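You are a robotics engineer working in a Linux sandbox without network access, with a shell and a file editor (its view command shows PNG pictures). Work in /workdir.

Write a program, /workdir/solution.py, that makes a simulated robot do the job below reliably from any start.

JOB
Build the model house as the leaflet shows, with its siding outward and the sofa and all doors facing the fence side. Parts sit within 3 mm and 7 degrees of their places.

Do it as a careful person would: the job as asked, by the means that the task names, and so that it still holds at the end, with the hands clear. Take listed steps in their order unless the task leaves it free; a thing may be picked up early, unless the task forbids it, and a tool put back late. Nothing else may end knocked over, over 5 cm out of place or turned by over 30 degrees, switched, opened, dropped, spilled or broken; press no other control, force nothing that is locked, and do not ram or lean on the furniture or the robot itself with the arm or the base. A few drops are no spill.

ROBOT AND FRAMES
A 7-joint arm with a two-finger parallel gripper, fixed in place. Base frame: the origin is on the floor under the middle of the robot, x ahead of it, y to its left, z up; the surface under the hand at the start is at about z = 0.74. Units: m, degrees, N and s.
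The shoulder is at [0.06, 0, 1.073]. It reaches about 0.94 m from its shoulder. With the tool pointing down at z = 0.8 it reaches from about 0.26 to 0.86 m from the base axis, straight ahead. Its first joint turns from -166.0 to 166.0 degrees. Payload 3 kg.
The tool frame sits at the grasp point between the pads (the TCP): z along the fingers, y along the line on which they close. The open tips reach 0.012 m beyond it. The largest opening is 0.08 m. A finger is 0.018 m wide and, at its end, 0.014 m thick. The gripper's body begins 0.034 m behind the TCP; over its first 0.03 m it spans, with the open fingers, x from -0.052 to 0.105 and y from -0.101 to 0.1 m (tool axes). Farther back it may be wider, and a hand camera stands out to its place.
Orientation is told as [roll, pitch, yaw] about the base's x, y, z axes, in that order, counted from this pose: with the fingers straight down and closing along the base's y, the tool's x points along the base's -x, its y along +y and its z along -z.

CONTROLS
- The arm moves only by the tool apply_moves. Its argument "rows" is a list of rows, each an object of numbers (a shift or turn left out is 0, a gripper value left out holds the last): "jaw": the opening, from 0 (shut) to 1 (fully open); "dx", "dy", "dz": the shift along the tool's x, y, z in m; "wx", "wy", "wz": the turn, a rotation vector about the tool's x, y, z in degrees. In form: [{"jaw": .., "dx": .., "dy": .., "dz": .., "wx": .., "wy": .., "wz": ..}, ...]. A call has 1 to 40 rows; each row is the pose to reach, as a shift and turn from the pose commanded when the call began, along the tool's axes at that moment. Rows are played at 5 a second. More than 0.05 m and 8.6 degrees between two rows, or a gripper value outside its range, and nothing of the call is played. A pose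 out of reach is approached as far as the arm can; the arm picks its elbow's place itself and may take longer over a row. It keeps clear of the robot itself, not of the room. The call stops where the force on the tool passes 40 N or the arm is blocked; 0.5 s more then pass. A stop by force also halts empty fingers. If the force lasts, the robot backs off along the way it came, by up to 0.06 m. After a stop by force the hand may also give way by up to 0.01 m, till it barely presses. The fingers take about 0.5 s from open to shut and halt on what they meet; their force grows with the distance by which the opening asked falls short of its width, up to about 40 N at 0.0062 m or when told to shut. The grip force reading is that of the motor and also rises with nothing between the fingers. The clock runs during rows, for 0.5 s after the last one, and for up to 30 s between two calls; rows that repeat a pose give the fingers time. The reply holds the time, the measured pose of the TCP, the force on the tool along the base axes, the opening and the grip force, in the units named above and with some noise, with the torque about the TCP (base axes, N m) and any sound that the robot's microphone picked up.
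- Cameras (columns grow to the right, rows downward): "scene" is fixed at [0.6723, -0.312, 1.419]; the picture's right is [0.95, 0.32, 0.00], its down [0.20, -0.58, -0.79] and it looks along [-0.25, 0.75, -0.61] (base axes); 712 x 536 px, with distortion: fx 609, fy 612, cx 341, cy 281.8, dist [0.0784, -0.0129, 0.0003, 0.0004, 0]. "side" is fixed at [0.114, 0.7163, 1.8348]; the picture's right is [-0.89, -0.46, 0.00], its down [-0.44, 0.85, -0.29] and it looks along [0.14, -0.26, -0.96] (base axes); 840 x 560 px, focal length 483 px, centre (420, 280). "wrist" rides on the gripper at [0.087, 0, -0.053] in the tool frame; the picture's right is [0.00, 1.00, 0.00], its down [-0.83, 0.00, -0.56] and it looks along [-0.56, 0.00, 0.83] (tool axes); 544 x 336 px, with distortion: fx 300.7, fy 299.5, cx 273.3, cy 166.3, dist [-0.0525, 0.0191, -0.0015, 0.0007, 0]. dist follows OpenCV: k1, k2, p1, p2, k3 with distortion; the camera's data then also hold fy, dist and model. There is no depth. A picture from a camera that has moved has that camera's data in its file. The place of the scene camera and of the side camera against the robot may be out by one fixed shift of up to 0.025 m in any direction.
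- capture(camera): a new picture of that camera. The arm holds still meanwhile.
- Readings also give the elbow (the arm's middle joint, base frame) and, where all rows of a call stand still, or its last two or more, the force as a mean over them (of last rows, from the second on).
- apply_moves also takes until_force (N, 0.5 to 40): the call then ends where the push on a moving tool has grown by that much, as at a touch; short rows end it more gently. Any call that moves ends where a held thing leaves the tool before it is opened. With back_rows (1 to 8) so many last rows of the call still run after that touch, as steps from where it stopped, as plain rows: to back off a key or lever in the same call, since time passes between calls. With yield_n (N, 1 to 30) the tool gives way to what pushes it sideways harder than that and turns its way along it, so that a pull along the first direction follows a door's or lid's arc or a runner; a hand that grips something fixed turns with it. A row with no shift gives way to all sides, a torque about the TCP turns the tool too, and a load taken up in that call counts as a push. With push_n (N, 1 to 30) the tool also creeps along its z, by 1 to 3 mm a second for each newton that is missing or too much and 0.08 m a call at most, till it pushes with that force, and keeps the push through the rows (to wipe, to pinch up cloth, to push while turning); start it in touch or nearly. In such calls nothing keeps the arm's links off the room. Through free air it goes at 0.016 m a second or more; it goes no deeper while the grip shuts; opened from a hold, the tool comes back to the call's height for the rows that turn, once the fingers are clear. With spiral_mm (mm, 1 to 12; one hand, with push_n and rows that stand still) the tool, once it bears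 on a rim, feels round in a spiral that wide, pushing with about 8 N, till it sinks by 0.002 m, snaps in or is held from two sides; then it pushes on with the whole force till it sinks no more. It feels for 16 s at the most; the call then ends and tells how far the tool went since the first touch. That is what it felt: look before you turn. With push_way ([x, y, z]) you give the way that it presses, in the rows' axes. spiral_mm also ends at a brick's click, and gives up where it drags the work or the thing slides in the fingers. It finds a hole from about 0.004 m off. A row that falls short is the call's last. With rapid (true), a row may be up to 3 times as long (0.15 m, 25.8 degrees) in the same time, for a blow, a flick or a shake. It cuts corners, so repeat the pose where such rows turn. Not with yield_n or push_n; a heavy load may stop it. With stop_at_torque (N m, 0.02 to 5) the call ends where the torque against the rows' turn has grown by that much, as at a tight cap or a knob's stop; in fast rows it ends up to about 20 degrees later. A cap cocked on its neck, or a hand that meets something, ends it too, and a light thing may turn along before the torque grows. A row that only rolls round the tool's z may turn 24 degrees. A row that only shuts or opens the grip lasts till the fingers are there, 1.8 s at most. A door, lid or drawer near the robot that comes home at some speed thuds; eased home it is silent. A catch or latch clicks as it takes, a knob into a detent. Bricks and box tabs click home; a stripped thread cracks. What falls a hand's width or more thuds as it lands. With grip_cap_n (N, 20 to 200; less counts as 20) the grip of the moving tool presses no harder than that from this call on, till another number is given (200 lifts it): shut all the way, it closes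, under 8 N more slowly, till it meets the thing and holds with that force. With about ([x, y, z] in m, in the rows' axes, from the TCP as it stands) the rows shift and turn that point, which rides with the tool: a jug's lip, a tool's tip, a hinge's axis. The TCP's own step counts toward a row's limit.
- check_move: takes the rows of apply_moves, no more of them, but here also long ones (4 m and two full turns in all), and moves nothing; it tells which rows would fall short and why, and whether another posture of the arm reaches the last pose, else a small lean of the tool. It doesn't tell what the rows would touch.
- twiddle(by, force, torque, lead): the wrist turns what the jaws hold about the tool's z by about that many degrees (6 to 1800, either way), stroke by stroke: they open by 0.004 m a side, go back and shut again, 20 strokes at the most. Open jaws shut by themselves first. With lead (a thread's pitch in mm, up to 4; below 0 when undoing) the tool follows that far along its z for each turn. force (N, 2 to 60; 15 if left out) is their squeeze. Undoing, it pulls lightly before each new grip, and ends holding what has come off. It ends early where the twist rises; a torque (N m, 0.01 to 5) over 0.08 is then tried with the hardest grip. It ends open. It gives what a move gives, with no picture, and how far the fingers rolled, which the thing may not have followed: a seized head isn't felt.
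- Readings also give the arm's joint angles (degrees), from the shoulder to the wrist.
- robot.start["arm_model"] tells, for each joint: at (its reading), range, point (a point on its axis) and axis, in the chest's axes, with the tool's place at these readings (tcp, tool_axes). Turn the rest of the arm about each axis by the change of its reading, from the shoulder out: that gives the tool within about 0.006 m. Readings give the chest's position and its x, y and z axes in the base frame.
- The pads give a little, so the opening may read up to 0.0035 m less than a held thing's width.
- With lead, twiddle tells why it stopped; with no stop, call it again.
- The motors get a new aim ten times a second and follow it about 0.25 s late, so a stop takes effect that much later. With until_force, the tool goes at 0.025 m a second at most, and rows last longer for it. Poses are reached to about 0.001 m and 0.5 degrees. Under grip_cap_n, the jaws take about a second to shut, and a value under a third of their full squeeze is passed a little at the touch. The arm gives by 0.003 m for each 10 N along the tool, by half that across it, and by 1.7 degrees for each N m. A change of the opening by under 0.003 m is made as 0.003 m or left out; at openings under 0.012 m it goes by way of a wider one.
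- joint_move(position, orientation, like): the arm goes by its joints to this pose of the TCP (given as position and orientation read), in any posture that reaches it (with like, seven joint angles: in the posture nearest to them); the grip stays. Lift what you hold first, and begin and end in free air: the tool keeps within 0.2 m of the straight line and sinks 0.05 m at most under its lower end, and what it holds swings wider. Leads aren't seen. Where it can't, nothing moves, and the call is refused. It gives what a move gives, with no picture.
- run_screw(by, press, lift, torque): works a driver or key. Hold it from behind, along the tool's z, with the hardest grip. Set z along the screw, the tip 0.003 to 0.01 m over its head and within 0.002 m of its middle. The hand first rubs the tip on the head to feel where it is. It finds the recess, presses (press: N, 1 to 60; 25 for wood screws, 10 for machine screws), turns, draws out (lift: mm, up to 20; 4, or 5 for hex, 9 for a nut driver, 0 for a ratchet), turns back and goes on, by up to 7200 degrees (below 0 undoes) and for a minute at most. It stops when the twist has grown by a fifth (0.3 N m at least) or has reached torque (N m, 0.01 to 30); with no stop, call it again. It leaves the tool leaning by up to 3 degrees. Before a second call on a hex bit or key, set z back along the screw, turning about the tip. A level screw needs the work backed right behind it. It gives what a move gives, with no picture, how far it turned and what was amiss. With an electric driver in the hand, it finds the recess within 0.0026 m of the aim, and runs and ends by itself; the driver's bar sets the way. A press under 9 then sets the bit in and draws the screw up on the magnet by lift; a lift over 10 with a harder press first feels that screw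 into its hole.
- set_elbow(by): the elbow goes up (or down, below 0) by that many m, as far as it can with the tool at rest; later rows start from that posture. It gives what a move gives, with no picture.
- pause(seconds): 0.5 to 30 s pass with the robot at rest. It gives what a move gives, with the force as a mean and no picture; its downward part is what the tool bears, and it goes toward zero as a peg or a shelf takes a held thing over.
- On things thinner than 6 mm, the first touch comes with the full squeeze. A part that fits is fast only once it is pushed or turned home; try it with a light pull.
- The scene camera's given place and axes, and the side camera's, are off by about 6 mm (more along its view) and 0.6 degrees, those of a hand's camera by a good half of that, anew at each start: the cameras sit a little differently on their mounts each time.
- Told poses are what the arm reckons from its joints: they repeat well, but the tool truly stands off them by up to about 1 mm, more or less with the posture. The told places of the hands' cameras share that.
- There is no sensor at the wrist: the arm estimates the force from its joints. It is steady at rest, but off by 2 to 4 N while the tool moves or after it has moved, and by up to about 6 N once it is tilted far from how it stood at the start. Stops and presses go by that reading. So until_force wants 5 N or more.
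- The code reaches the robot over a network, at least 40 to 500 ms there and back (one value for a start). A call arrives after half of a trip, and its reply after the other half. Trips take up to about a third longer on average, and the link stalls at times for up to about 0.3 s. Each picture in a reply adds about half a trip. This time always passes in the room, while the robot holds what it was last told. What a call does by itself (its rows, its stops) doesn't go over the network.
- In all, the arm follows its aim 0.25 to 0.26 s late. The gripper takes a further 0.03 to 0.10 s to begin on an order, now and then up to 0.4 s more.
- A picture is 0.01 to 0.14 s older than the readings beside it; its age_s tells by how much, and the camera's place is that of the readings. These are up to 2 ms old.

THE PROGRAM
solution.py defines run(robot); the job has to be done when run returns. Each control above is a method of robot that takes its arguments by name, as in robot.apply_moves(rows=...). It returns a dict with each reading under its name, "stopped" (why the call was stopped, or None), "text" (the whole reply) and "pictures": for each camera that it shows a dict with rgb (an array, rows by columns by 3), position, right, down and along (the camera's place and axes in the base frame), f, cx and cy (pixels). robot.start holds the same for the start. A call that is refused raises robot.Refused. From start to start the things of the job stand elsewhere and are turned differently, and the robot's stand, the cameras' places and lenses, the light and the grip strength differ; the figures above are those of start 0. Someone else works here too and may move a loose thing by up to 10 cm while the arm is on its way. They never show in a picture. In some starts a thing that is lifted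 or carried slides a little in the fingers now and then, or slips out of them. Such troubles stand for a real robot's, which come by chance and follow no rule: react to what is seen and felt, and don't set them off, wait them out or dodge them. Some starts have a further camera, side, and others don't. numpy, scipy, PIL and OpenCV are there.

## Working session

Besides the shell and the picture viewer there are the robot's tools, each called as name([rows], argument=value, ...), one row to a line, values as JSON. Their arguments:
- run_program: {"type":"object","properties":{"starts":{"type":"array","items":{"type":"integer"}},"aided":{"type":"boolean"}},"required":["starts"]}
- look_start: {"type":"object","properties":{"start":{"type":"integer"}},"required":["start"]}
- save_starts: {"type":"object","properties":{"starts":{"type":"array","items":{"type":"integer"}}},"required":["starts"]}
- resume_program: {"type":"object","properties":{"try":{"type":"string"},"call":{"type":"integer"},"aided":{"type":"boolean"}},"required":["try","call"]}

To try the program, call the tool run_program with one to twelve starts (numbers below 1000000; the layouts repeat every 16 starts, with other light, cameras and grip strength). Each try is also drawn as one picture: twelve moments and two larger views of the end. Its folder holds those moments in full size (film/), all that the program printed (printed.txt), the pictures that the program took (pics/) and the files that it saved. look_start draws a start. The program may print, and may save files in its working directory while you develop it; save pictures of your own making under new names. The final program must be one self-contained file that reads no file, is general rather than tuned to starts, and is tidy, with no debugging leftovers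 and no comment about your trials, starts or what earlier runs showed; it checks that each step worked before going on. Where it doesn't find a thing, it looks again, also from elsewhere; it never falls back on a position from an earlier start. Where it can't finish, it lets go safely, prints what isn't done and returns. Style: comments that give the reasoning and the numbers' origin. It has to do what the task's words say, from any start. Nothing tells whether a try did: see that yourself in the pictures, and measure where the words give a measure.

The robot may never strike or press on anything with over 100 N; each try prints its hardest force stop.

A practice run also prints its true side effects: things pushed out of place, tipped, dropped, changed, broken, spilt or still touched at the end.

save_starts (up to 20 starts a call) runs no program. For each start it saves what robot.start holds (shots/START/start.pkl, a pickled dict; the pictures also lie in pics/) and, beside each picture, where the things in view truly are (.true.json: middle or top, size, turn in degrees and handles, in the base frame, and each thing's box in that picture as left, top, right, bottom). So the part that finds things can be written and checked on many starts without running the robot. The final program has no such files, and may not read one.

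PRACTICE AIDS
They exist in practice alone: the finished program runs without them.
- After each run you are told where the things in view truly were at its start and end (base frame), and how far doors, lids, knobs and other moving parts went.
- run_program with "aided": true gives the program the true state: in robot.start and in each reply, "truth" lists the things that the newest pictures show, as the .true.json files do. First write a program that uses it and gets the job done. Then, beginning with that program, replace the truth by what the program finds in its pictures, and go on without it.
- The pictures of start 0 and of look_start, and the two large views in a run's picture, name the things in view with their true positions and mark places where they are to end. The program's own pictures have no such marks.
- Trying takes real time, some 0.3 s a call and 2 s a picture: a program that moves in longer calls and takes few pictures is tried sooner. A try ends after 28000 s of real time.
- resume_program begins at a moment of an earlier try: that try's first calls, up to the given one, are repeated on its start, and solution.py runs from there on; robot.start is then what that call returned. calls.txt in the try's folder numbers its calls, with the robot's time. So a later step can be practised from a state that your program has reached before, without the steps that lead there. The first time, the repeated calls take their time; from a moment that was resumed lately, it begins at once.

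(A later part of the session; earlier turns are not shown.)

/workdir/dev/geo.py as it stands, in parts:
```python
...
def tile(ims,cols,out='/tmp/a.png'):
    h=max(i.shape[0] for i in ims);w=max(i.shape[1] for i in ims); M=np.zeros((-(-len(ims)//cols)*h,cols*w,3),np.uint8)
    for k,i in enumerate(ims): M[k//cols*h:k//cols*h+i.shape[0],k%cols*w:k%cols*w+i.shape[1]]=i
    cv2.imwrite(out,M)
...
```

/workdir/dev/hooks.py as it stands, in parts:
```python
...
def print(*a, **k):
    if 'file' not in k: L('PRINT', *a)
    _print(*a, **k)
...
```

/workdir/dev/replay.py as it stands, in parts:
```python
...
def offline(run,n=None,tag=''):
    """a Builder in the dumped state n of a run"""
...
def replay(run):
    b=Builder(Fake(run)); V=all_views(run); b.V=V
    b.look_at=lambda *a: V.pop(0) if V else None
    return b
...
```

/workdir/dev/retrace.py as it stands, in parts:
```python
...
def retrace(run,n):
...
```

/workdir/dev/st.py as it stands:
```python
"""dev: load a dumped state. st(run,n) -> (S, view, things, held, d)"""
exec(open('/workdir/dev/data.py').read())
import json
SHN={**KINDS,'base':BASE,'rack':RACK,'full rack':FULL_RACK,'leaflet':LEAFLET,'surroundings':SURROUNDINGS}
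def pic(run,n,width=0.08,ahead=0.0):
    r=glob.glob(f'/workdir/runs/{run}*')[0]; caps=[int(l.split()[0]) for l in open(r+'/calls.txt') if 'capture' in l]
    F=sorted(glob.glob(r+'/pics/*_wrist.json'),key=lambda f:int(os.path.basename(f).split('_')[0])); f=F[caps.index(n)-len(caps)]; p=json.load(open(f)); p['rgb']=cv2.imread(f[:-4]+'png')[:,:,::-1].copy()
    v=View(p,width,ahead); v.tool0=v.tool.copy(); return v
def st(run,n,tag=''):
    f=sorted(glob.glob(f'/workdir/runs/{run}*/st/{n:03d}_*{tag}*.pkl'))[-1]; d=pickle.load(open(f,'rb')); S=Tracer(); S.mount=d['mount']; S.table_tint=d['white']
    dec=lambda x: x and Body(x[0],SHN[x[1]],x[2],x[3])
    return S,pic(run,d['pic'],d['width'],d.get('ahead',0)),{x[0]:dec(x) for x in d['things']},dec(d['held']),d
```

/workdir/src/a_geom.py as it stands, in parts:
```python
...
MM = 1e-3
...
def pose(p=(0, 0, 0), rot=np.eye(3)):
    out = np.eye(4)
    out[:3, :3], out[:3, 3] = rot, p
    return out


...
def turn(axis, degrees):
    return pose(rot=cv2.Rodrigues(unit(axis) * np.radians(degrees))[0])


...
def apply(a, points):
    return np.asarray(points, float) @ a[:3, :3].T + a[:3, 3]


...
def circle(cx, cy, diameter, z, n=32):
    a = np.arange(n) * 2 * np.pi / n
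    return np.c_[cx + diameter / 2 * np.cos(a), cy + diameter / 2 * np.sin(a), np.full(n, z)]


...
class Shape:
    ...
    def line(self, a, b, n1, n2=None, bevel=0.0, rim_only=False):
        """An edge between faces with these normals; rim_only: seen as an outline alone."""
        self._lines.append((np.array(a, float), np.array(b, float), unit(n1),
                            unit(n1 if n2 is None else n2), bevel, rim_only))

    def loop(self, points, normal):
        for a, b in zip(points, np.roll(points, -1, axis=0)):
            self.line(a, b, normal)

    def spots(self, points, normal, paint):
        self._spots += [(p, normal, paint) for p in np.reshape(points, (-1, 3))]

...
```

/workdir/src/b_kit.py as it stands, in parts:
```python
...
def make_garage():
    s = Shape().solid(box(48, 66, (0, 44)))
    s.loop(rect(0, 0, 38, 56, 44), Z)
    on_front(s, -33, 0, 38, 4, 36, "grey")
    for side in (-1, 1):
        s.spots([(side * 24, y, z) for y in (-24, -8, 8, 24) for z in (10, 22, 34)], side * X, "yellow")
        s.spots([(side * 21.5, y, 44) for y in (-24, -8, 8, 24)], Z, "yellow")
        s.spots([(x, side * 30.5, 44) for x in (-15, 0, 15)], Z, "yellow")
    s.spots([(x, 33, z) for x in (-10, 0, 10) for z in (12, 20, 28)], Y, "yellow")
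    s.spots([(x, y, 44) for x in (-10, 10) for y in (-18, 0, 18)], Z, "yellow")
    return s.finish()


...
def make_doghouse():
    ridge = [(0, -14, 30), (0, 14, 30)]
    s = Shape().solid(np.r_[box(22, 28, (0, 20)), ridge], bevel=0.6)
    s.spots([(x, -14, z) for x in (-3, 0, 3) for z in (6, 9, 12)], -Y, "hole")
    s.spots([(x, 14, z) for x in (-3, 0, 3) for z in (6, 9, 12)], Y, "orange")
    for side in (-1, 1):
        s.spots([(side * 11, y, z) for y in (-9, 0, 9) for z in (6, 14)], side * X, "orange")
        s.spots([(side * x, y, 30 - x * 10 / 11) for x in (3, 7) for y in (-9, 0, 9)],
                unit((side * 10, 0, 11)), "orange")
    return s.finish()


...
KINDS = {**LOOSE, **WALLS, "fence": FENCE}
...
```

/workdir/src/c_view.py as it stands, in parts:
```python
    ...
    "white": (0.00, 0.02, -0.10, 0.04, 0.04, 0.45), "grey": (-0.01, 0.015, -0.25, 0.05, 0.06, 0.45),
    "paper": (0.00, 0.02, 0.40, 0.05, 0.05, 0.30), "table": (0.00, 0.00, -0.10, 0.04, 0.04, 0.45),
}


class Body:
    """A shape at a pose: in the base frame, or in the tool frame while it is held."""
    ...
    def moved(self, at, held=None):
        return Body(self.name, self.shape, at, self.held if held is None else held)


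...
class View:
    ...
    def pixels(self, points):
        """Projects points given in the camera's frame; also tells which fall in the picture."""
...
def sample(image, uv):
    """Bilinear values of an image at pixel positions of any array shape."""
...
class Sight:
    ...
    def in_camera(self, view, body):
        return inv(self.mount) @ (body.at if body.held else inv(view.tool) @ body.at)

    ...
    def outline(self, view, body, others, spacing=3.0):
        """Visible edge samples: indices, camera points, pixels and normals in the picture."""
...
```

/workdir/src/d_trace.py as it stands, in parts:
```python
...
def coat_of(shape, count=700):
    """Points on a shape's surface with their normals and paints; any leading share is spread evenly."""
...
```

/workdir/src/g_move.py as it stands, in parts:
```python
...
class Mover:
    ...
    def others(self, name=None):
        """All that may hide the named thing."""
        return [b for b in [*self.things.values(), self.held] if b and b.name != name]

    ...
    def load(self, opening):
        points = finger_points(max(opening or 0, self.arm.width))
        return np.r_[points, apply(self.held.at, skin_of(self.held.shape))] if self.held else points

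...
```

```bash
cd /workdir; for s in 218 219; do echo == $s; grep -E "trace (garage |doghouse)|PLACED (garage |doghouse)" runs/028_start$s/log.txt | grep -v "garage roof" | cut -c1-170 | head -20; done; cat dev/x_log.py
```

```text
== 218
[407 1043s cpu320]   trace garage e0.88 p0.67 [ 0.615 -0.343  0.762] up [-0. -0.  1.] vs truth [-0.2 -0.  -0.2] yaw -0.2 tilt 0
[416 1078s cpu335]   trace garage e0.82 p0.75 [ 0.615 -0.343  0.761] up [-0. -0.  1.] vs truth [-0.1  0.3 -0.6] yaw -0.3 tilt 0
[434 1128s cpu354]   trace garage e0.89 p0.72 [ 0.602 -0.282  0.77 ] up [ 0. -0.  1.] vs truth [ 0.6  0.3 -0.4] yaw -0.1 tilt 0
[443 1164s cpu372]   trace garage e0.87 p0.72 [ 0.602 -0.282  0.769] up [-0.  0.  1.] vs truth [ 0.5  0.3 -0.4] yaw -0.1 tilt 0
[461 1215s cpu391]   trace garage e0.57 p0.81 [ 0.502 -0.129  0.762] up [-0.01 -0.    1.  ] 
[470 1250s cpu408]   trace garage e0.58 p0.85 [ 0.502 -0.129  0.762] up [0. 0. 1.] 
[490 1303s cpu413]   PLACED garage e0.54 p0.84 -0.1 -0.3 0.0 -1.1 0.1 0.5 vs truth [-0.3  0.3 -0.6] yaw -0.2 tilt 180
[498 1320s cpu433]   PLACED garage e0.51 p0.84 -0.4 0.3 0.0 0.2 0.6 0.2 vs truth [-0.   0.4 -0.4] yaw -0.5 tilt 180
[1010 2809s cpu614]   PLACED garage e0.53 p0.84 0.6 -0.8 0.6 -1.1 -0.2 0.2 vs truth [-0.1  0.2 -0.2] yaw 0.3 tilt 180
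[1031 2858s cpu621]   PLACED doghouse e0.88 p0.58 -0.5 -0.0 0.4 0.1 0.5 0.2 vs truth [-0.5  0.3 -0.1] yaw 0.6 tilt 0
[1119 3052s cpu669]   PLACED garage e0.52 p0.84 0.4 -0.8 0.5 -0.9 -0.0 0.1 vs truth [ 0.2  0.3 -0.4] yaw 0.2 tilt 180
[1119 3052s cpu675]   PLACED doghouse e0.89 p0.53 -0.6 -0.1 -0.1 -0.2 0.1 -0.1 vs truth [-0.2  0.2 -0.7] yaw 0.2 tilt 0
== 219
[404 1084s cpu397]   trace garage e0.84 p0.74 [ 0.408 -0.268  0.761] up [ 0. -0.  1.] vs truth [-0.2 -0.  -1.2] yaw 0.3 tilt 0
[414 1120s cpu415]   trace garage e0.81 p0.77 [ 0.408 -0.268  0.761] up [-0.  0.  1.] vs truth [ 0.   0.1 -1.4] yaw 0.4 tilt 0
[434 1179s cpu419]   PLACED garage e0.93 p0.63 -0.2 -0.1 -0.0 -0.0 0.1 -0.1 vs truth [-0.7  1.2 -1.5] yaw 0.5 tilt 0
[443 1200s cpu432]   PLACED garage e0.90 p0.70 -0.0 -0.0 -0.1 -0.2 0.0 -0.1 vs truth [-0.6  0.8 -1.6] yaw 0.5 tilt 0
[498 1355s cpu480]   PLACED garage e0.89 p0.70 0.0 -0.1 -0.0 -0.4 -0.0 -0.0 vs truth [-0.7  0.8 -1.7] yaw 0.6 tilt 0
[692 1864s cpu648]   trace doghouse e0.82 p0.70 [ 0.684 -0.07   0.754] up [ 0.01 -0.    1.  ] vs truth [ 0.3  0.7 -1.4] yaw 0.5 tilt 0
[701 1894s cpu660]   trace doghouse e0.78 p0.57 [ 0.684 -0.07   0.754] up [ 0. -0.  1.] vs truth [ 0.3  0.8 -1.4] yaw 1.1 tilt 0
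[721 1941s cpu662]   PLACED doghouse e0.85 p0.43 -0.2 0.3 -0.0 0.2 0.4 -0.0 vs truth [-0.8  0.9 -1.4] yaw -0.4 tilt 0
[729 1957s cpu672]   PLACED doghouse e0.87 p0.51 -0.0 0.2 0.1 -0.0 0.3 -0.0 vs truth [-0.8  0.3 -1.5] yaw -0.4 tilt 0
[896 2405s cpu828]   PLACED doghouse e0.86 p0.50 0.0 0.2 0.2 -0.2 0.2 0.2 vs truth [-0.8  0.5 -1.5] yaw -0.2 tilt 0
[950 2550s cpu881]   PLACED doghouse e0.79 p0.60 0.1 2.8 0.3 6.7 -0.0 0.9 vs truth [ 0.3 -0.1 -1.2] yaw 0.5 tilt 0
# ---- development logging
import pickle, time, traceback, os
_LOG = []
_S = {'n': 0, 't': 0, 'truth': None}
def L(*a):
    with open('log.txt', 'a') as f: print('[%d %.0fs cpu%.0f]' % (_S['n'], _S['t'], time.process_time()), *a, file=f)
def fmt(a):
    s = step_of(a); return ' '.join('%.1f' % v for v in np.r_[s[:3] * 1000, np.degrees(s[3:])])
class _R:
    def __init__(s, r): s.r = r; s.start = r.start; s.Refused = r.Refused
    def __getattr__(s, k):
        f = getattr(s.r, k)
        def g(**kw):
            _S['n'] += 1
            try: rep = f(**kw)
            except s.r.Refused as e: L('REFUSED', k, e); raise
            if rep.get('t'): _S['t'] = rep['t']
            if k == 'capture':
                _S['truth'] = rep.get('truth'); _S['pic'] = _S['n']
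            else:
                extra = {a: b for a, b in kw.items() if a != 'rows'}
                txt = rep['text']; snd = [l for l in txt.split('\n') if 'sound' in l.lower() or 'heard' in l.lower()]
                if k != 'apply_moves' or (rep['stopped'] and 'as much as was asked' not in rep['stopped']) or snd or 'short' in txt:
                    L('  call', k, extra if k != 'joint_move' else '', 'stopped:', rep['stopped'], snd, 'F', rep.get('ft_force'), 'w', rep.get('grip_width'), 'j', rep.get('joint angles'), txt[:200] if 'short' in txt else '')
                with open('calls.log', 'a') as fh: print(_S['n'], k, extra, len(kw.get('rows', [])), rep['position'], rep['orientation'], rep['ft_force'], rep['grip_width'], rep['gripper_force'], rep['joint angles'], rep['stopped'], file=fh)
            return rep
        return g
def _wrap(cls, name, before=None, after=None):
    f = getattr(cls, name)
    def g(self, *a, **k):
        c = before(self, *a, **k) if before else None
        r = f(self, *a, **k)
        if after: after(self, r, c, *a, **k)
        return r
    setattr(cls, name, g)
def _F(f): return 'e%.2f p%.2f' % (f.edges, f.paint)
_SHAPES = {**KINDS, 'base': BASE, 'rack': RACK, 'full rack': FULL_RACK, 'leaflet': LEAFLET, 'surroundings': SURROUNDINGS}
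def _sn(sh): return [k for k, v in _SHAPES.items() if v is sh][0]
def _dump(b, tag, **more):
    enc = lambda x: x and (x.name, _sn(x.shape), x.at, x.held)
    os.makedirs('st', exist_ok=True)
    pickle.dump(dict(things=[enc(x) for x in b.things.values()], carriers=dict(b.carriers), held=enc(b.held), mount=b.sight.mount, white=b.sight.table_tint,
        table=b.table, built=dict(b.used), done=[x.name for x in b.done], lost=[enc(x) for x in b.lost.values()], slots=[l for _, l in getattr(b, 'slots', [])], **more, width=b.arm.width, skew=b.arm.skew, aim=b.arm.aim, at=b.arm.at, truth=_S['truth'], pic=_S.get('pic'),
        top=b.top.at if b.top else None, ahead=b.arm.told_ahead), open('st/%03d_%s.pkl' % (_S['n'], tag), 'wb'))
def _vs_truth(body, b):
    body = body.moved(inv(b.arm.skew) @ body.at)
    best = None
    for t in _S['truth'] or []:
        if not isinstance(t, dict) or 'centre' not in t: continue
        c = apply(body.at, body.shape.hull); c = (c.min(0) + c.max(0)) / 2 if 0 else apply(body.at, body.shape.middle); d = c - t['centre']
        if _sn(body.shape).split()[-1] in t['name'] and (best is None or np.linalg.norm(d) < np.linalg.norm(best[0])): best = d, wrap(yaw_of(body.at) - t['yaw'], min(body.shape.period, 180) or 1e-9), t.get('tilt')
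    return 'vs truth %s yaw %.1f tilt %s' % (np.round(best[0] * 1000, 1), best[1], best[2]) if best else ''
#HOOKS
_run = run
def run(robot):
    try: _run(_R(robot))
    except Exception: L(traceback.format_exc()); print(traceback.format_exc()[-600:])
    L('END')
```

```bash
cd /workdir; cat dev/data.py | head -60; cat > dev/tv.py <<'E'
"""tv.py scale cols crop RUN:n ... : crops round the traced part in each view of a dumped trace -> /tmp/a.png"""
import sys
exec(open('/workdir/dev/replay.py').read())
def trace_views(run,n):
    b=offline(run,n,'trace'); d=b.d; r=glob.glob(f'/workdir/runs/{run}*')[0]
    off=sum(1 for _ in open(r+'/calls.txt'))-int(open(r+'/log.txt').readlines()[-1].split()[0][1:])
    V=[pic(run,k+off,o,d.get('ahead',0)) for k,o in d['views']]
    return b,V,Body(d['old'][0],SHN[d['old'][1]],d['result'])
def crop(b,v,body,half,sc,lines=False):
    u=v.pixels(apply(b.sight.in_camera(v,body),[body.shape.middle]))[0][0]
    M=np.array([[sc,0,(half-u[0])*sc],[0,sc,(half-u[1])*sc]]); im=cv2.warpAffine((255*(v.rgb[:,:,::-1]/255)**0.8).astype(np.uint8),M,(int(2*half*sc),)*2,flags=cv2.INTER_CUBIC)
    if lines:
        for p in b.sight.outline(v,body,b.others(body.name))[2]: cv2.circle(im,tuple((M@np.r_[p,1]).astype(int)),1,(0,0,255),-1)
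    return im
if __name__=='__main__':
    sc,cols,half=float(sys.argv[1]),int(sys.argv[2]),int(sys.argv[3]); ims=[]
    for a in sys.argv[4:]:
        r,n=a.split(':'); b,V,body=trace_views(r,int(n))
        ims+=[crop(b,v,body,half,sc) for v in V[:4]]
    tile(ims,cols)
E
python dev/tv.py 1.8 4 80 028_start220:304 028_start218:470 028_start218:443 028_start219:414
```

```text
"""dev: survey data with true poses"""
exec(open('/workdir/dev/geo.py').read())
for _m in ('d_find','d_trace','e_arm','f_plan'): exec(compile(open(f'/workdir/src/{_m}.py').read(),_m,'exec'),globals())
sys.path.insert(0,'/workdir'); import lay,time
np.set_printoptions(suppress=True,linewidth=170,precision=3)
TK={'garden base':'base','fence panel':'fence','model sofa':'sofa','model water heater':'heater','model garage':'garage','model pool':'pool','model doghouse':'doghouse'}
SH={**KINDS,'base':BASE,'rack':RACK}
def true_bodies(s):
    cwd=os.getcwd(); os.chdir('/workdir'); T=lay.truth(s%16); os.chdir(cwd); out=[]
    for k,t in enumerate(T):
        n=TK.get(t['name'],t['name']); sh=SH[n]; z=t['foot_top_z'][0]-sh.low[2]
        out.append(Body(n+str(k),sh,flat(*t['centre'][:2],z,t['yaw']))); out[-1].kind=n
    e=[b for b in out if b.kind=='end wall']; r=Body('rack',SH['rack'],flat(*(e[0].at[:3,3]+e[1].at[:3,3])/2,yaw_of(e[0].at))); r.kind='rack'
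    return out+[r]
def survey(s,run='008'):
    V=[]
    for p,w,at,j in pickle.load(open(f'/workdir/runs/{run}_start{s}/views.pkl','rb')):
        v=View(p,w); v.tool0=v.tool.copy(); V.append(v)
    return V
def calibrated(s):
    m,white,L=pickle.load(open('/workdir/dev/cal008.pkl','rb'))[s]; S=Finder(); S.mount=m; B=[]
    for n,k,at in L: k=TK.get(k,k); B.append(Body(n,SH[k],at)); B[-1].kind=k
    return survey(s),S,B,white
LEAF={0:(-52,161,5),1:(2,169,2),2:(-7,207,6),3:(58,206,-2),4:(34,161,1),5:(22,167,1),6:(-38,148,2),7:(48,186,7),8:(39,147,1),9:(45,151,-3),10:(-42,212,-12),11:(33,168,-10)}
```

View /tmp/a.png

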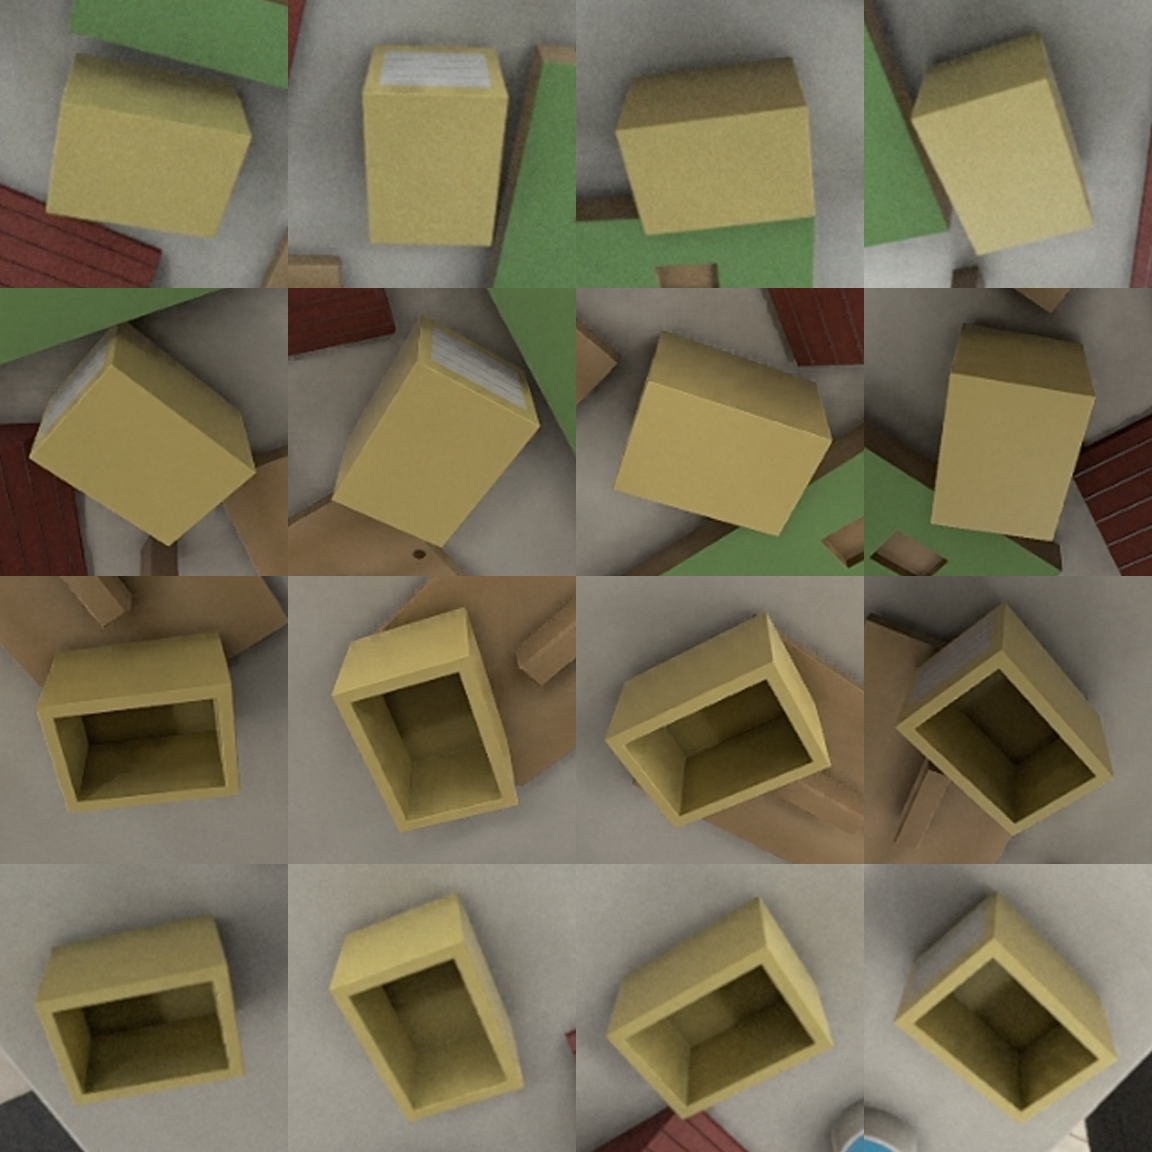

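```bash
cd /workdir; python dev/tv.py 3.6 4 40 028_start219:701 028_start222:1094 028_start220:768 028_start220:795; cat > /tmp/c.py <<'E'
exec(open('/workdir/dev/replay.py').read())
import collections
for n,s in KINDS.items():
    P,N,paints,a=coat_of(s); C=collections.defaultdict(collections.Counter)
    for nn,p in zip(N,paints):
        k=np.abs(nn).argmax(); C[('+' if nn[k]>0 else '-')+'xyz'[k]][str(p)]+=1
    print(n,{k:dict(v) for k,v in sorted(C.items())})
E
python /tmp/c.py
```

```text
house roof {'+x': {'red': 48}, '+y': {'red': 29}, '+z': {'red': 308}, '-x': {'red': 44}, '-y': {'red': 32}, '-z': {'red': 239}}
attic floor {'+x': {'wood': 32}, '+y': {'wood': 49}, '+z': {'wood': 273}, '-x': {'wood': 26}, '-y': {'wood': 50}, '-z': {'wood': 270}}
garage {'+x': {'yellow': 122}, '+y': {'yellow': 91}, '+z': {'yellow': 135}, '-x': {'yellow': 124}, '-y': {'grey': 89}, '-z': {'yellow': 118, 'grey': 21}}
garage roof {'+x': {'dark': 72}, '+y': {'dark': 56}, '+z': {'dark': 214}, '-x': {'dark': 72}, '-y': {'dark': 51}, '-z': {'dark': 102, 'wood': 133}}
pool {'+x': {'white': 86}, '+y': {'white': 78}, '+z': {'water': 191}, '-x': {'white': 80}, '-y': {'white': 78}, '-z': {'white': 187}}
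sofa {'+x': {'blue': 71}, '+y': {'blue': 147}, '+z': {'blue': 125}, '-x': {'blue': 75}, '-y': {'blue': 162}, '-z': {'blue': 120}}
doghouse {'+x': {'orange': 114}, '+y': {'orange': 96}, '+z': {'orange': 158}, '-x': {'orange': 108}, '-y': {'hole': 102}, '-z': {'orange': 103, 'hole': 19}}
chimney {'+x': {'dark': 28, 'brick': 120}, '+y': {'brick': 112, 'dark': 25}, '+z': {'dark': 67}, '-x': {'brick': 113, 'dark': 26}, '-y': {'brick': 106, 'dark': 31}, '-z': {'brick': 43, 'dark': 29}}
heater {'+x': {'steel': 150}, '+y': {'steel': 149}, '+z': {'steel': 56}, '-x': {'steel': 155}, '-y': {'steel': 149}, '-z': {'steel': 41}}
end wall {'+x': {'wood': 28, 'yellow': 1}, '+y': {'wood': 277}, '+z': {'wood': 36}, '-x': {'yellow': 4, 'wood': 30}, '-y': {'yellow': 244, 'glass': 44}, '-z': {'yellow': 32, 'wood': 4}}
door wall {'+x': {'wood': 20}, '+y': {'wood': 291}, '+z': {'wood': 35}, '-x': {'wood': 22}, '-y': {'yellow': 179, 'glass': 58, 'door': 58}, '-z': {'door': 7, 'yellow': 29, 'wood': 1}}
window wall {'+x': {'wood': 20}, '+y': {'wood': 291}, '+z': {'wood': 35}, '-x': {'wood': 22}, '-y': {'yellow': 194, 'glass': 101}, '-z': {'wood': 6, 'yellow': 31}}
fence {'+x': {'white': 102}, '+y': {'white': 184}, '+z': {'white': 66}, '-x': {'white': 105}, '-y': {'white': 187}, '-z': {'white': 56}}
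```

View /tmp/a.png

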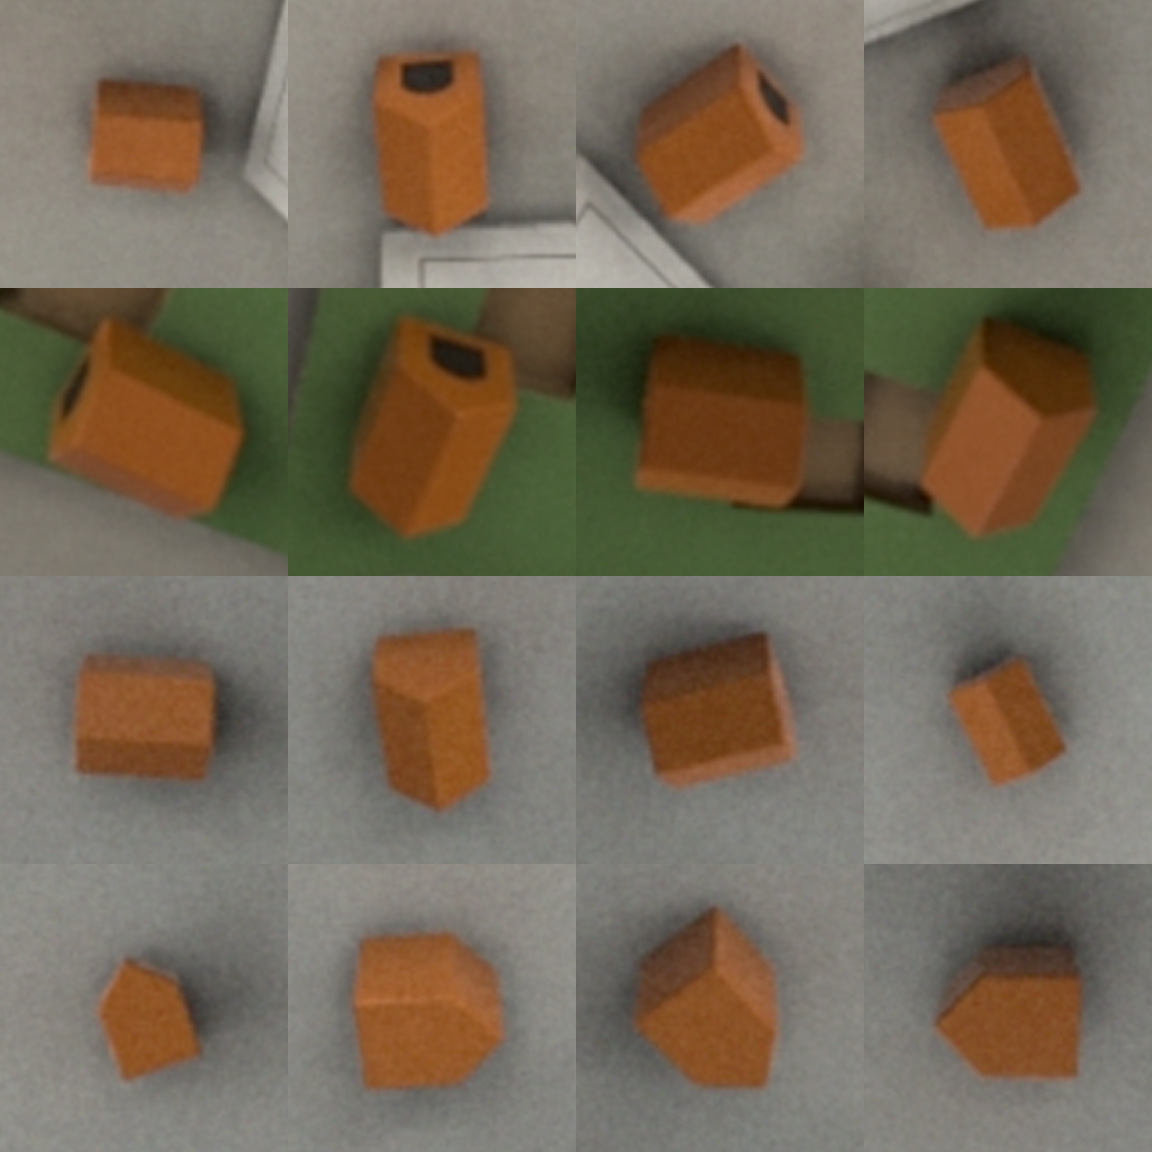

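```bash
cd /workdir; cat > /tmp/c.py <<'E'
import sys; sys.argv=['x']; __name__='m'
exec(open('/workdir/dev/tv.py').read())
def rect_face(b,v,body,o,ex,ey,w,h,res=0.1):
    xs,ys=np.meshgrid(np.arange(-w/2,w/2,res),np.arange(h,-2,-res)); P=(np.array(o)+xs[...,None]*np.array(ex)+ys[...,None]*np.array(ey))*MM
    uv=v.pixels(apply(b.sight.in_camera(v,body),P.reshape(-1,3)))[0].reshape(xs.shape+(2,))
    im=np.ascontiguousarray((255*(sample(v.rgb,uv)[:,:,::-1]/255)**0.7).astype(np.uint8))
    for x in range(-50,51,5): c=int((x+w/2)/res); 0<=c<im.shape[1] and cv2.line(im,(c,0),(c,12 if x%10 else 25),(255,255,0),1)
    for y in range(0,60,5): c=int((h-y)/res); 0<=c<im.shape[0] and cv2.line(im,(0,c),(12 if y%10 else 25,c),(255,255,0),1)
    return cv2.resize(im,(360,360))
ims=[]
for r,n,k in (('028_start219',701,1),('028_start222',1094,1),('028_start219',701,2)):
    b,V,body=trace_views(r,n); body=body.moved(body.at@turn(Z,180)); ims.append(rect_face(b,V[k],body,(0,-14,0),X,Z,36,34))
for r,n,k in (('028_start218',443,3),('028_start219',414,3)):
    b,V,body=trace_views(r,n); ims.append(rect_face(b,V[k],body,(0,-33,0),X,Z,54,52,0.15))
    for v in V:
        P=np.array([(x,y,44) for x in range(-14,15,7) for y in range(-24,25,8)])*MM
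        t=sample(v.tint,v.pixels(apply(b.sight.in_camera(v,body),P))[0])-b.sight.table_tint; print('hollow',t.mean(0),t.std(0))
b,V,body=trace_views('028_start220',304); body=body.moved(body.at@pose(GM:=body.shape.middle)@turn(Y,180)@pose(-GM)); ims.append(rect_face(b,V[1],body,(0,-33,0),X,Z,54,52,0.15))
for v in V:
    P=np.array([(x,y,0) for x in range(-14,15,7) for y in range(-24,25,8)])*MM
    t=sample(v.tint,v.pixels(apply(b.sight.in_camera(v,body),P))[0])-b.sight.table_tint; print('bottom',t.mean(0),t.std(0))
tile(ims,3)
E
python /tmp/c.py; sed -n 95,209p src/a_geom.py
```

```text
hollow [ 0.153 -0.728 -1.319] [0.037 0.098 0.396]
hollow [ 0.129 -0.634 -0.961] [0.03  0.065 0.379]
hollow [ 0.146 -0.738 -1.126] [0.03  0.107 0.36 ]
hollow [ 0.162 -0.747 -1.598] [0.026 0.086 0.257]
hollow [ 0.125 -0.748 -1.448] [0.033 0.113 0.377]
hollow [ 0.116 -0.618 -0.911] [0.023 0.07  0.338]
hollow [ 0.131 -0.708 -1.083] [0.026 0.106 0.384]
hollow [ 0.14  -0.718 -1.295] [0.022 0.118 0.36 ]
bottom [ 0.095 -0.499 -0.144] [0.007 0.01  0.015]
bottom [ 0.09  -0.477 -0.11 ] [0.006 0.012 0.016]
bottom [ 0.091 -0.487 -0.105] [0.008 0.013 0.016]
bottom [ 0.07  -0.365  0.068] [0.009 0.029 0.033]
def circle(cx, cy, diameter, z, n=32):
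    a = np.arange(n) * 2 * np.pi / n
    return np.c_[cx + diameter / 2 * np.cos(a), cy + diameter / 2 * np.sin(a), np.full(n, z)]


def drum(diameter, z0, z1, n=32):
    return np.r_[circle(0, 0, diameter, z0, n), circle(0, 0, diameter, z1, n)]


def facets(corners):
    """The hull of some points and the distinct planes (n, d) that bound it."""
    hull = ConvexHull(corners)
    _, first, which = np.unique(np.round(hull.equations, 5) + 0.0, axis=0,
                                return_index=True, return_inverse=True)
    return hull, hull.equations[first], which.ravel()


def outside(planes, points):
    """How far points are outside a convex solid; a lower bound that is exact over its faces."""
    return (planes[:, :3] @ points.T + planes[:, 3:]).max(0)


class Shape:
    """What a thing looks like and what room it takes, given in mm.

    It is made of convex solids, which hide things and collide, of edges, which
    are looked for in pictures, and of spots whose paint is known.
    """
    EDGE_STEP = 1.0
    halo = 0.5 * MM   # how much larger it counts where it may hide another thing
    paints = ()       # none for a thing whose paint isn't known all over

    def __init__(self):
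        self.solids, self.corners, self._lines, self._spots = [], [], [], []

    def line(self, a, b, n1, n2=None, bevel=0.0, rim_only=False):
        """An edge between faces with these normals; rim_only: seen as an outline alone."""
        self._lines.append((np.array(a, float), np.array(b, float), unit(n1),
                            unit(n1 if n2 is None else n2), bevel, rim_only))

    def loop(self, points, normal):
        for a, b in zip(points, np.roll(points, -1, axis=0)):
            self.line(a, b, normal)

    def spots(self, points, normal, paint):
        self._spots += [(p, normal, paint) for p in np.reshape(points, (-1, 3))]

    def solid(self, corners, paint=None, bevel=0.0, edges=True, step=5.0):
        """edges: True, False, or a test of an edge's two ends."""
        corners = np.asarray(corners, float)
        hull, planes, which = facets(corners)
        self.solids.append(planes * [1, 1, 1, MM])
        self.corners.append(corners[hull.vertices] * MM)
        for i, beside in enumerate(hull.neighbors if edges else ()):
            for k, j in enumerate(beside):
                if which[i] < which[j]:
                    a, b = corners[np.delete(hull.simplices[i], k)]
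                    n1, n2 = planes[which[i], :3], planes[which[j], :3]
                    if edges is True or edges(a, b):
                        self.line(a, b, n1, n2, bevel, rim_only=n1 @ n2 > 0.9)
        for i, plane in enumerate(planes if paint else ()):
            face = corners[np.unique(hull.simplices[which == i])]
            area = sum(np.linalg.norm(np.cross(*(t[1:] - t[0]))) / 2
                       for t in corners[hull.simplices[which == i]])
            count = int(np.clip(round(area / step ** 2), 1, 40))
            mix = np.random.default_rng(i).dirichlet(np.full(len(face), 0.6), count)
            self.spots(0.75 * mix @ face + 0.25 * face.mean(0), plane[:3], paint)
        return self

    def finish(self):
        """Turns the edges into samples, each on the axis of its edge's rounding."""
        rows = []
        for index, (a, b, n1, n2, bevel, rim_only) in enumerate(self._lines):
            length = np.linalg.norm(b - a)
            n = max(1, int(round(length / self.EDGE_STEP)))
            inward = -bevel * (n1 + n2) / (1 + n1 @ n2)
            for s in (np.arange(n) + 0.5) / n:
                rows.append(np.r_[(a + s * (b - a) + inward) * MM, (b - a) / length, n1, n2,
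                                  bevel * MM, rim_only, index])
        rows = np.reshape(rows, (-1, 15))
        self.points, self.along, self.n1, self.n2 = np.split(rows[:, :12], 4, axis=1)
        self.bevel, self.rim_only, self.line_of = rows[:, 12], rows[:, 13] > 0, rows[:, 14].astype(int)
        self.sharp = self.points + (self.n1 + self.n2) * (
            self.bevel / (1 + (self.n1 * self.n2).sum(1)))[:, None]
        # Golden-ratio ranks: any leading share of them is spread evenly along an edge.
        self.rank = np.arange(len(rows)) * 0.6180339887 % 1
        self.spot_points = np.reshape([s[0] for s in self._spots], (-1, 3)) * MM
        self.spot_normals = np.reshape([s[1] for s in self._spots], (-1, 3)).astype(float)
        self.spot_paints = np.array([s[2] for s in self._spots])
        self.paint_map = self.spot_points, self.spot_paints
        every = np.concatenate(self.corners)
        self.hull = every[ConvexHull(every).vertices]
        self.low, self.high = every.min(0), every.max(0)
        self.middle = (self.low + self.high) / 2
        self.radius = np.linalg.norm(every - self.middle, axis=1).max()
        return self

    def first_hit(self, eye, points, grow=0.0):
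        """What share of each sight line from the eye to a point is free of the solids (own frame)."""
        share, rays = np.ones(len(points)), points - eye
        reach = np.clip(rays @ (self.middle - eye) / (rays * rays).sum(1), 0, 1)
        near = np.flatnonzero(np.linalg.norm(eye + reach[:, None] * rays - self.middle, axis=1)
                              < self.radius + abs(grow))
        for planes in self.solids if len(near) else ():
            start = planes[:, :3] @ eye + planes[:, 3] - grow
            rate = planes[:, :3] @ rays[near].T
            at = -start[:, None] / np.where(np.abs(rate) < 1e-12, 1e-12, rate)
            enter = np.maximum(np.where(rate < 0, at, 0).max(0), 0)
            leave = np.where(rate >= 0, at, 1).min(0)
            share[near] = np.minimum(share[near], np.where(enter < leave, enter, 1))
        return share

    def clearance(self, points):
        """How far points (own frame) are outside all the solids."""
        return np.min([outside(planes, points) for planes in self.solids], axis=0)
```

View /tmp/a.png

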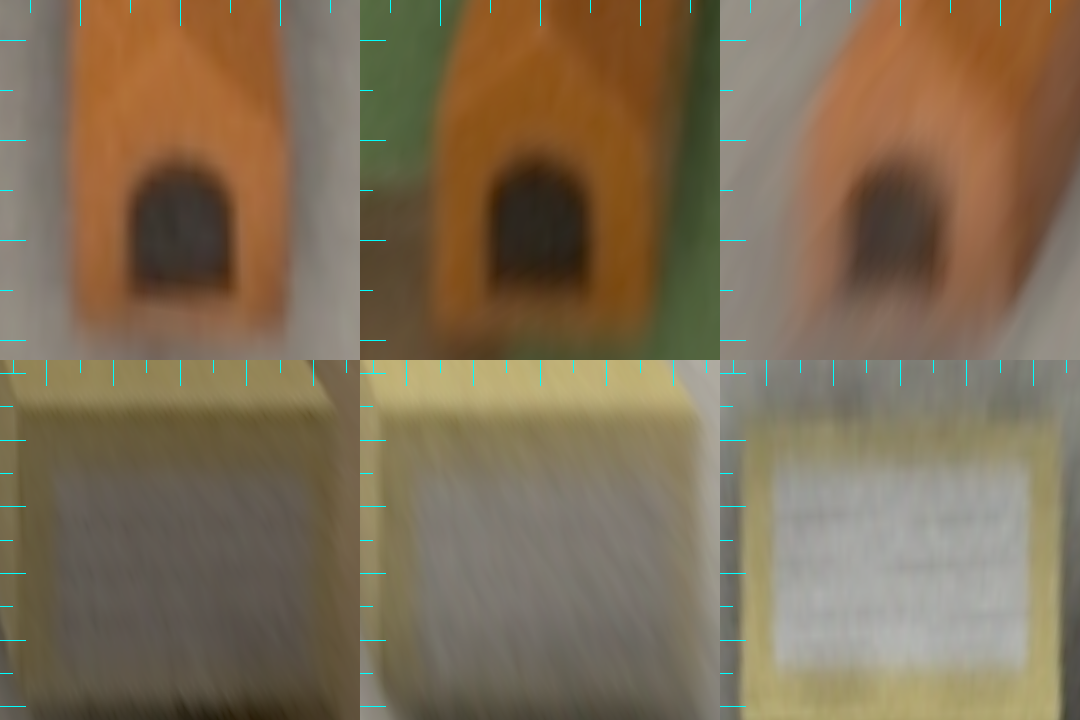

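```bash
cd /workdir; cat > /tmp/e.py <<'E'
from dev.ed import *
sub('src/b_kit.py','''    s.spots([(x, 33, z) for x in (-10, 0, 10) for z in (12, 20, 28)], Y, "yellow")
    s.spots([(x, y, 44) for x in (-10, 10) for y in (-18, 0, 18)], Z, "yellow")
''','''        s.spots([(side * 22, -33, 10), (side * 22, -33, 28), (side * 10, -33, 41)], -Y, "yellow")
    s.spots([(x, 33, z) for x in (-10, 0, 10) for z in (12, 20, 28)], Y, "yellow")
    # Only the shade of its hollow tells its top from its bottom.
    s.spots([(x, y, 44) for x in (-15, 0, 15) for y in (-24, -8, 8, 24)], Z, "shade")
    s.spots([(x, y, 0) for x in (-15, 0, 15) for y in (-24, -8, 8, 24)], -Z, "yellow")
''')
sub('src/b_kit.py','''    s.spots([(x, -14, z) for x in (-3, 0, 3) for z in (6, 9, 12)], -Y, "hole")
    s.spots([(x, 14, z) for x in (-3, 0, 3) for z in (6, 9, 12)], Y, "orange")
    for side in (-1, 1):
''','''    arch = [(5.2 * np.cos(a), -14, 12.3 + 5.2 * np.sin(a)) for a in np.linspace(0, np.pi, 6)]
    s.loop(np.array([(5.2, -14, 4.5), *arch, (-5.2, -14, 4.5)]), -Y)
    s.spots([(x, -14, z) for x in (-2.5, 0, 2.5) for z in (7.5, 10.5, 13.5)], -Y, "hole")
    s.spots([(0, -14, 1.5), (0, -14, 22), (-8, -14, 6), (8, -14, 6), (-8, -14, 15), (8, -14, 15)], -Y, "orange")
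    s.spots([(x, 14, z) for x in (-2.5, 0, 2.5) for z in (7.5, 10.5, 13.5)], Y, "orange")
    s.spots([(x, y, 0) for x in (-6, 6) for y in (-9, 0, 9)], -Z, "orange")
    for side in (-1, 1):
''')
sub('src/c_view.py','''    "paper": (0.00, 0.02, 0.40, 0.05, 0.05, 0.30), "table": (0.00, 0.00, -0.10, 0.04, 0.04, 0.45),
''','''    "paper": (0.00, 0.02, 0.40, 0.05, 0.05, 0.30), "table": (0.00, 0.00, -0.10, 0.04, 0.04, 0.45),
    "shade": (0.13, -0.70, -1.20, 0.05, 0.14, 0.50),
''')
E
PYTHONPATH=. python /tmp/e.py
cat > /tmp/c.py <<'E'
import sys; sys.argv=['x']; __name__='m'
exec(open('/workdir/dev/retrace.py').read())
for f in sorted(glob.glob('/workdir/runs/02[4-8]*/st/*_trace.pkl'),key=lambda f:(f.split('/')[3],len(f),f)):
    d=pickle.load(open(f,'rb'))
    if d['old'][1] in('garage','doghouse') and d['span']<0.3:
        b,r=retrace(f.split('/')[3],int(os.path.basename(f).split('_')[0])); print('      up',np.round(r.body.at[2,:3],1),'was',np.round(d['result'][2,:3],1),'front',np.round(-r.body.at[:3,1],1),'was',np.round(-d['result'][:3,1],1),'e%.2f p%.2f'%(r.edges,r.paint))
E
timeout 570 python /tmp/c.py
```

```text
024_start200 317 doghouse span 0.20 old m1.40 err -1 | new m1.40 err -1 same
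      up [ 0. -0.  1.] was [ 0. -0.  1.] front [-0.3 -0.9  0. ] was [-0.3 -0.9  0. ] e0.83 p0.56
024_start200 326 doghouse span 0.05 old m1.49 err -1 | new m1.48 err -1 same
      up [0. 0. 1.] was [0. 0. 1.] front [-0.3 -0.9 -0. ] was [-0.3 -0.9 -0. ] e0.86 p0.63
027_start214 442 doghouse span 0.20 old m1.22 err -1 | new m1.52 err -1 DIFF
      up [-0. -1. -0.] was [-0.  1. -0.] front [-0.  0.  1.] was [ 0.  0. -1.] e0.81 p0.72
027_start214 446 doghouse span 0.05 old m1.23 err -1 | new m1.62 err -1 DIFF
      up [-0. -1. -0.] was [ 0.  1. -0.] front [-0.  0.  1.] was [ 0. -0. -1.] e0.86 p0.75
028_start218 407 garage span 0.20 old m1.65 err 1 | new m1.65 err 1 same
      up [-0. -0.  1.] was [-0. -0.  1.] front [0.9 0.4 0. ] was [0.9 0.4 0. ] e0.88 p0.78
028_start218 416 garage span 0.08 old m1.64 err 1 | new m1.64 err 1 same
      up [-0. -0.  1.] was [-0. -0.  1.] front [0.9 0.4 0. ] was [0.9 0.4 0. ] e0.82 p0.82
028_start218 434 garage span 0.20 old m1.71 err 0 | new m1.71 err 0 same
      up [ 0. -0.  1.] was [ 0. -0.  1.] front [ 1.  -0.2  0. ] was [ 1.  -0.2  0. ] e0.89 p0.82
028_start218 443 garage span 0.08 old m1.66 err 1 | new m1.66 err 1 same
      up [-0. -0.  1.] was [-0.  0.  1.] front [ 1.  -0.2  0. ] was [ 1.  -0.2 -0. ] e0.87 p0.79
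028_start218 461 garage span 0.20 old m1.12 err -1 | new m1.71 err -1 DIFF
      up [ 0. -0. -1.] was [-0. -0.  1.] front [-0.7  0.7  0. ] was [-0.7  0.7  0. ] e0.91 p0.81
028_start218 470 garage span 0.08 old m1.19 err -1 | new m1.66 err -1 DIFF
      up [ 0.  0. -1.] was [0. 0. 1.] front [-0.7  0.7 -0. ] was [-0.7  0.7 -0. ] e0.83 p0.82
028_start219 404 garage span 0.20 old m1.64 err 1 | new m1.64 err 1 same
      up [ 0. -0.  1.] was [ 0. -0.  1.] front [ 1.  -0.3  0. ] was [ 1.  -0.3  0. ] e0.84 p0.80
028_start219 414 garage span 0.08 old m1.61 err 2 | new m1.61 err 2 same
      up [-0.  0.  1.] was [-0.  0.  1.] front [ 1.  -0.3 -0. ] was [ 1.  -0.3 -0. ] e0.81 p0.80
028_start219 692 doghouse span 0.20 old m1.52 err 2 | new m1.57 err 2 DIFF
      up [-0.  0.  1.] was [ 0. -0.  1.] front [-1.  0. -0.] was [ 1. -0.  0.] e0.83 p0.74
028_start219 701 doghouse span 0.05 old m1.33 err 2 | new m1.49 err 2 DIFF
      up [-0. -0.  1.] was [ 0. -0.  1.] front [-1.  0.  0.] was [ 1. -0.  0.] e0.79 p0.70
028_start220 295 garage span 0.20 old m1.06 err 1 | new m1.62 err 2 DIFF
      up [-0.  0. -1.] was [0. 0. 1.] front [-0.7 -0.7 -0. ] was [-0.7 -0.7 -0. ] e0.87 p0.75
028_start220 304 garage span 0.08 old m1.09 err 1 | new m1.59 err 2 DIFF
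      up [-0.  0. -1.] was [0. 0. 1.] front [-0.7 -0.7 -0. ] was [-0.7 -0.7 -0. ] e0.81 p0.78
028_start220 759 doghouse span 0.20 old m1.55 err 3 | new m1.54 err 3 same
      up [ 0. -0.  1.] was [ 0. -0.  1.] front [0.7 0.7 0. ] was [0.7 0.7 0. ] e0.84 p0.70
028_start220 768 doghouse span 0.05 old m1.65 err 3 | new m1.65 err 3 same
      up [0. 0. 1.] was [0. 0. 1.] front [ 0.7  0.7 -0. ] was [ 0.7  0.7 -0. ] e0.86 p0.79
028_start220 786 doghouse span 0.20 old m1.50 err 3 | new m1.50 err 3 same
      up [0. 1. 0.] was [0. 1. 0.] front [-0.  0. -1.] was [-0.  0. -1.] e0.71 p0.79
028_start220 795 doghouse span 0.05 old m1.55 err 3 | new m1.55 err 3 same
      up [ 0.  1. -0.] was [ 0.  1. -0.] front [-0. -0. -1.] was [-0. -0. -1.] e0.76 p0.79
028_start220 814 doghouse span 0.20 old m1.36 err 5 | new m1.52 err 2 DIFF
      up [ 0.7  0.  -0.7] was [-0.8  0.2 -0.6] front [-0.2 -1.  -0. ] was [-0.2 -1.  -0.2] e0.82 p0.70
028_start220 818 doghouse span 0.05 old m1.58 err 3 | new m1.57 err 3 same
      up [ 0.7  0.  -0.7] was [ 0.7  0.  -0.7] front [-0.3 -1.  -0. ] was [-0.2 -1.  -0. ] e0.82 p0.75
028_start220 867 doghouse span 0.20 old m1.42 err 2 | new m1.48 err 3 DIFF
      up [0. 0. 1.] was [-0. -0.  1.] front [-1.  0. -0.] was [ 1. -0.  0.] e0.78 p0.70
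028_start220 876 doghouse span 0.05 old m1.24 err 2 | new m1.41 err 2 DIFF
      up [ 0. -0.  1.] was [-0. -0.  1.] front [-1.  0.  0.] was [ 1. -0.  0.] e0.77 p0.65
028_start220 895 doghouse span 0.20 old m1.51 err 3 | new m1.51 err 3 same
      up [-0. -0.  1.] was [-0.  0.  1.] front [-0.  1.  0.] was [-0.  1. -0.] e0.83 p0.69
028_start220 904 doghouse span 0.05 old m1.41 err 2 | new m1.42 err 2 same
      up [-0. -0.  1.] was [-0. -0.  1.] front [-0.  1.  0.] was [-0.  1.  0.] e0.85 p0.57
028_start222 197 garage span 0.20 old m1.62 err 2 | new m1.62 err 2 same
      up [0.2 0.  1. ] was [0.2 0.  1. ] front [ 0.  1. -0.] was [ 0.  1. -0.] e0.83 p0.79
028_start222 206 garage span 0.08 old m1.62 err 2 | new m1.63 err 2 same
      up [0.2 0.  1. ] was [0.2 0.  1. ] front [ 0.  1. -0.] was [ 0.  1. -0.] e0.81 p0.82
028_start222 1084 doghouse span 0.20 old m1.21 err 1 | new m1.27 err 1 DIFF
      up [-0.  0.  1.] was [0. 0. 1.] front [-1.   0.1 -0. ] was [ 1. -0. -0.] e0.81 p0.47
028_start222 1094 doghouse span 0.05 old m1.12 err 1 | new m1.27 err 1 DIFF
      up [-0. -0.  1.] was [ 0. -0.  1.] front [-1.  0.  0.] was [ 1. -0.  0.] e0.77 p0.50
```

```bash
cd /workdir; ls runs/028_start219/st runs/028_start222/st | grep room | tr '\n' ' '; python dev/tv.py 1.0 4 150 028_start219:175 028_start219:385 028_start222:132 028_start222:179; grep -E "TAKE|PRINT|PLACED|trace|PUSH|MAKE|PULLED|TEST DROP|GAVE|SOUGHT|ROUND" runs/028_start220/log.txt | cut -c1-170 | tail -14
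```

```text
175_room.pkl 385_room.pkl 132_room.pkl 179_room.pkl 939_room.pkl [1035 2795s cpu821]   trace fence 1 e0.73 p0.77 [0.086 0.809 0.772] up [-0.27 -0.01  0.96] vs truth [-1.7  0.3 -1. ] yaw 0.5 tilt 15
[1035 2795s cpu830] TAKE fence 1 c2.2 w4 a256 at [29.  0. 19.] lean -5 j7 -33 up [-0.27 -0.01  0.96]
[1055 2849s cpu834]   PLACED fence 1 e0.80 p0.81 -0.3 -0.3 -0.3 -1.1 0.3 0.8 vs truth [-1.6 -1.1 -1.5] yaw 0.9 tilt 0
[1055 2849s cpu836] TAKE fence 1 c3.8 w76 a70 at [ 0.  2. 26.] lean -0 j7 74 up [0. 0. 1.]
[1067 2881s cpu837] PRINT left fence: it slipped out of the fingers
[1075 2893s cpu850]   trace fence 1 e0.75 p0.41 [0.123 0.565 0.769] up [0.   0.03 1.  ] vs truth [-1.9 -0.4 -0.8] yaw 0.6 tilt 0
[1084 2922s cpu863]   trace fence 1 e0.78 p0.59 [0.123 0.565 0.77 ] up [0. 0. 1.] vs truth [-1.3 -0.2 -0.8] yaw 0.6 tilt 0
[1093 2952s cpu866]   PLACED garage e0.53 p0.82 0.6 -0.2 0.5 -0.4 -0.0 0.2 vs truth [-0.4  0.7 -0.6] yaw -0.0 tilt 180
[1093 2952s cpu869]   PLACED house roof e0.78 p0.74 0.1 0.2 0.3 0.1 0.0 0.1 vs truth [-1.6  0.2 -0.2] yaw -0.1 tilt 0
[1093 2952s cpu870]   PLACED pool e0.91 p0.89 0.4 -0.6 -0.2 0.1 0.8 1.3 vs truth [-0.8  0.1 -1.2] yaw -0.0 tilt 0
[1093 2952s cpu870]   PLACED doghouse e0.84 p0.51 -0.1 -0.5 -0.1 -0.0 0.4 0.4 vs truth [-0.2  0.6 -1.2] yaw 0.3 tilt 0
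[1093 2952s cpu871]   PLACED chimney e0.79 p0.68 0.6 0.6 -0.8 0.9 -0.5 -0.3 vs truth [-0.9  0.8 -0.9] yaw -0.5 tilt 0
[1093 2952s cpu873]   PLACED fence 2 e0.73 p0.32 -0.1 -0.4 -0.1 -0.8 -0.1 -0.3 vs truth [-1.  -0.  -1.2] yaw 0.6 tilt 0
[1093 2952s cpu875]   PLACED fence 1 e0.65 p0.32 0.6 -1.4 -0.8 -0.7 -1.3 1.8 vs truth [-2.3 -1.1 -1.9] yaw 2.7 tilt 0
```

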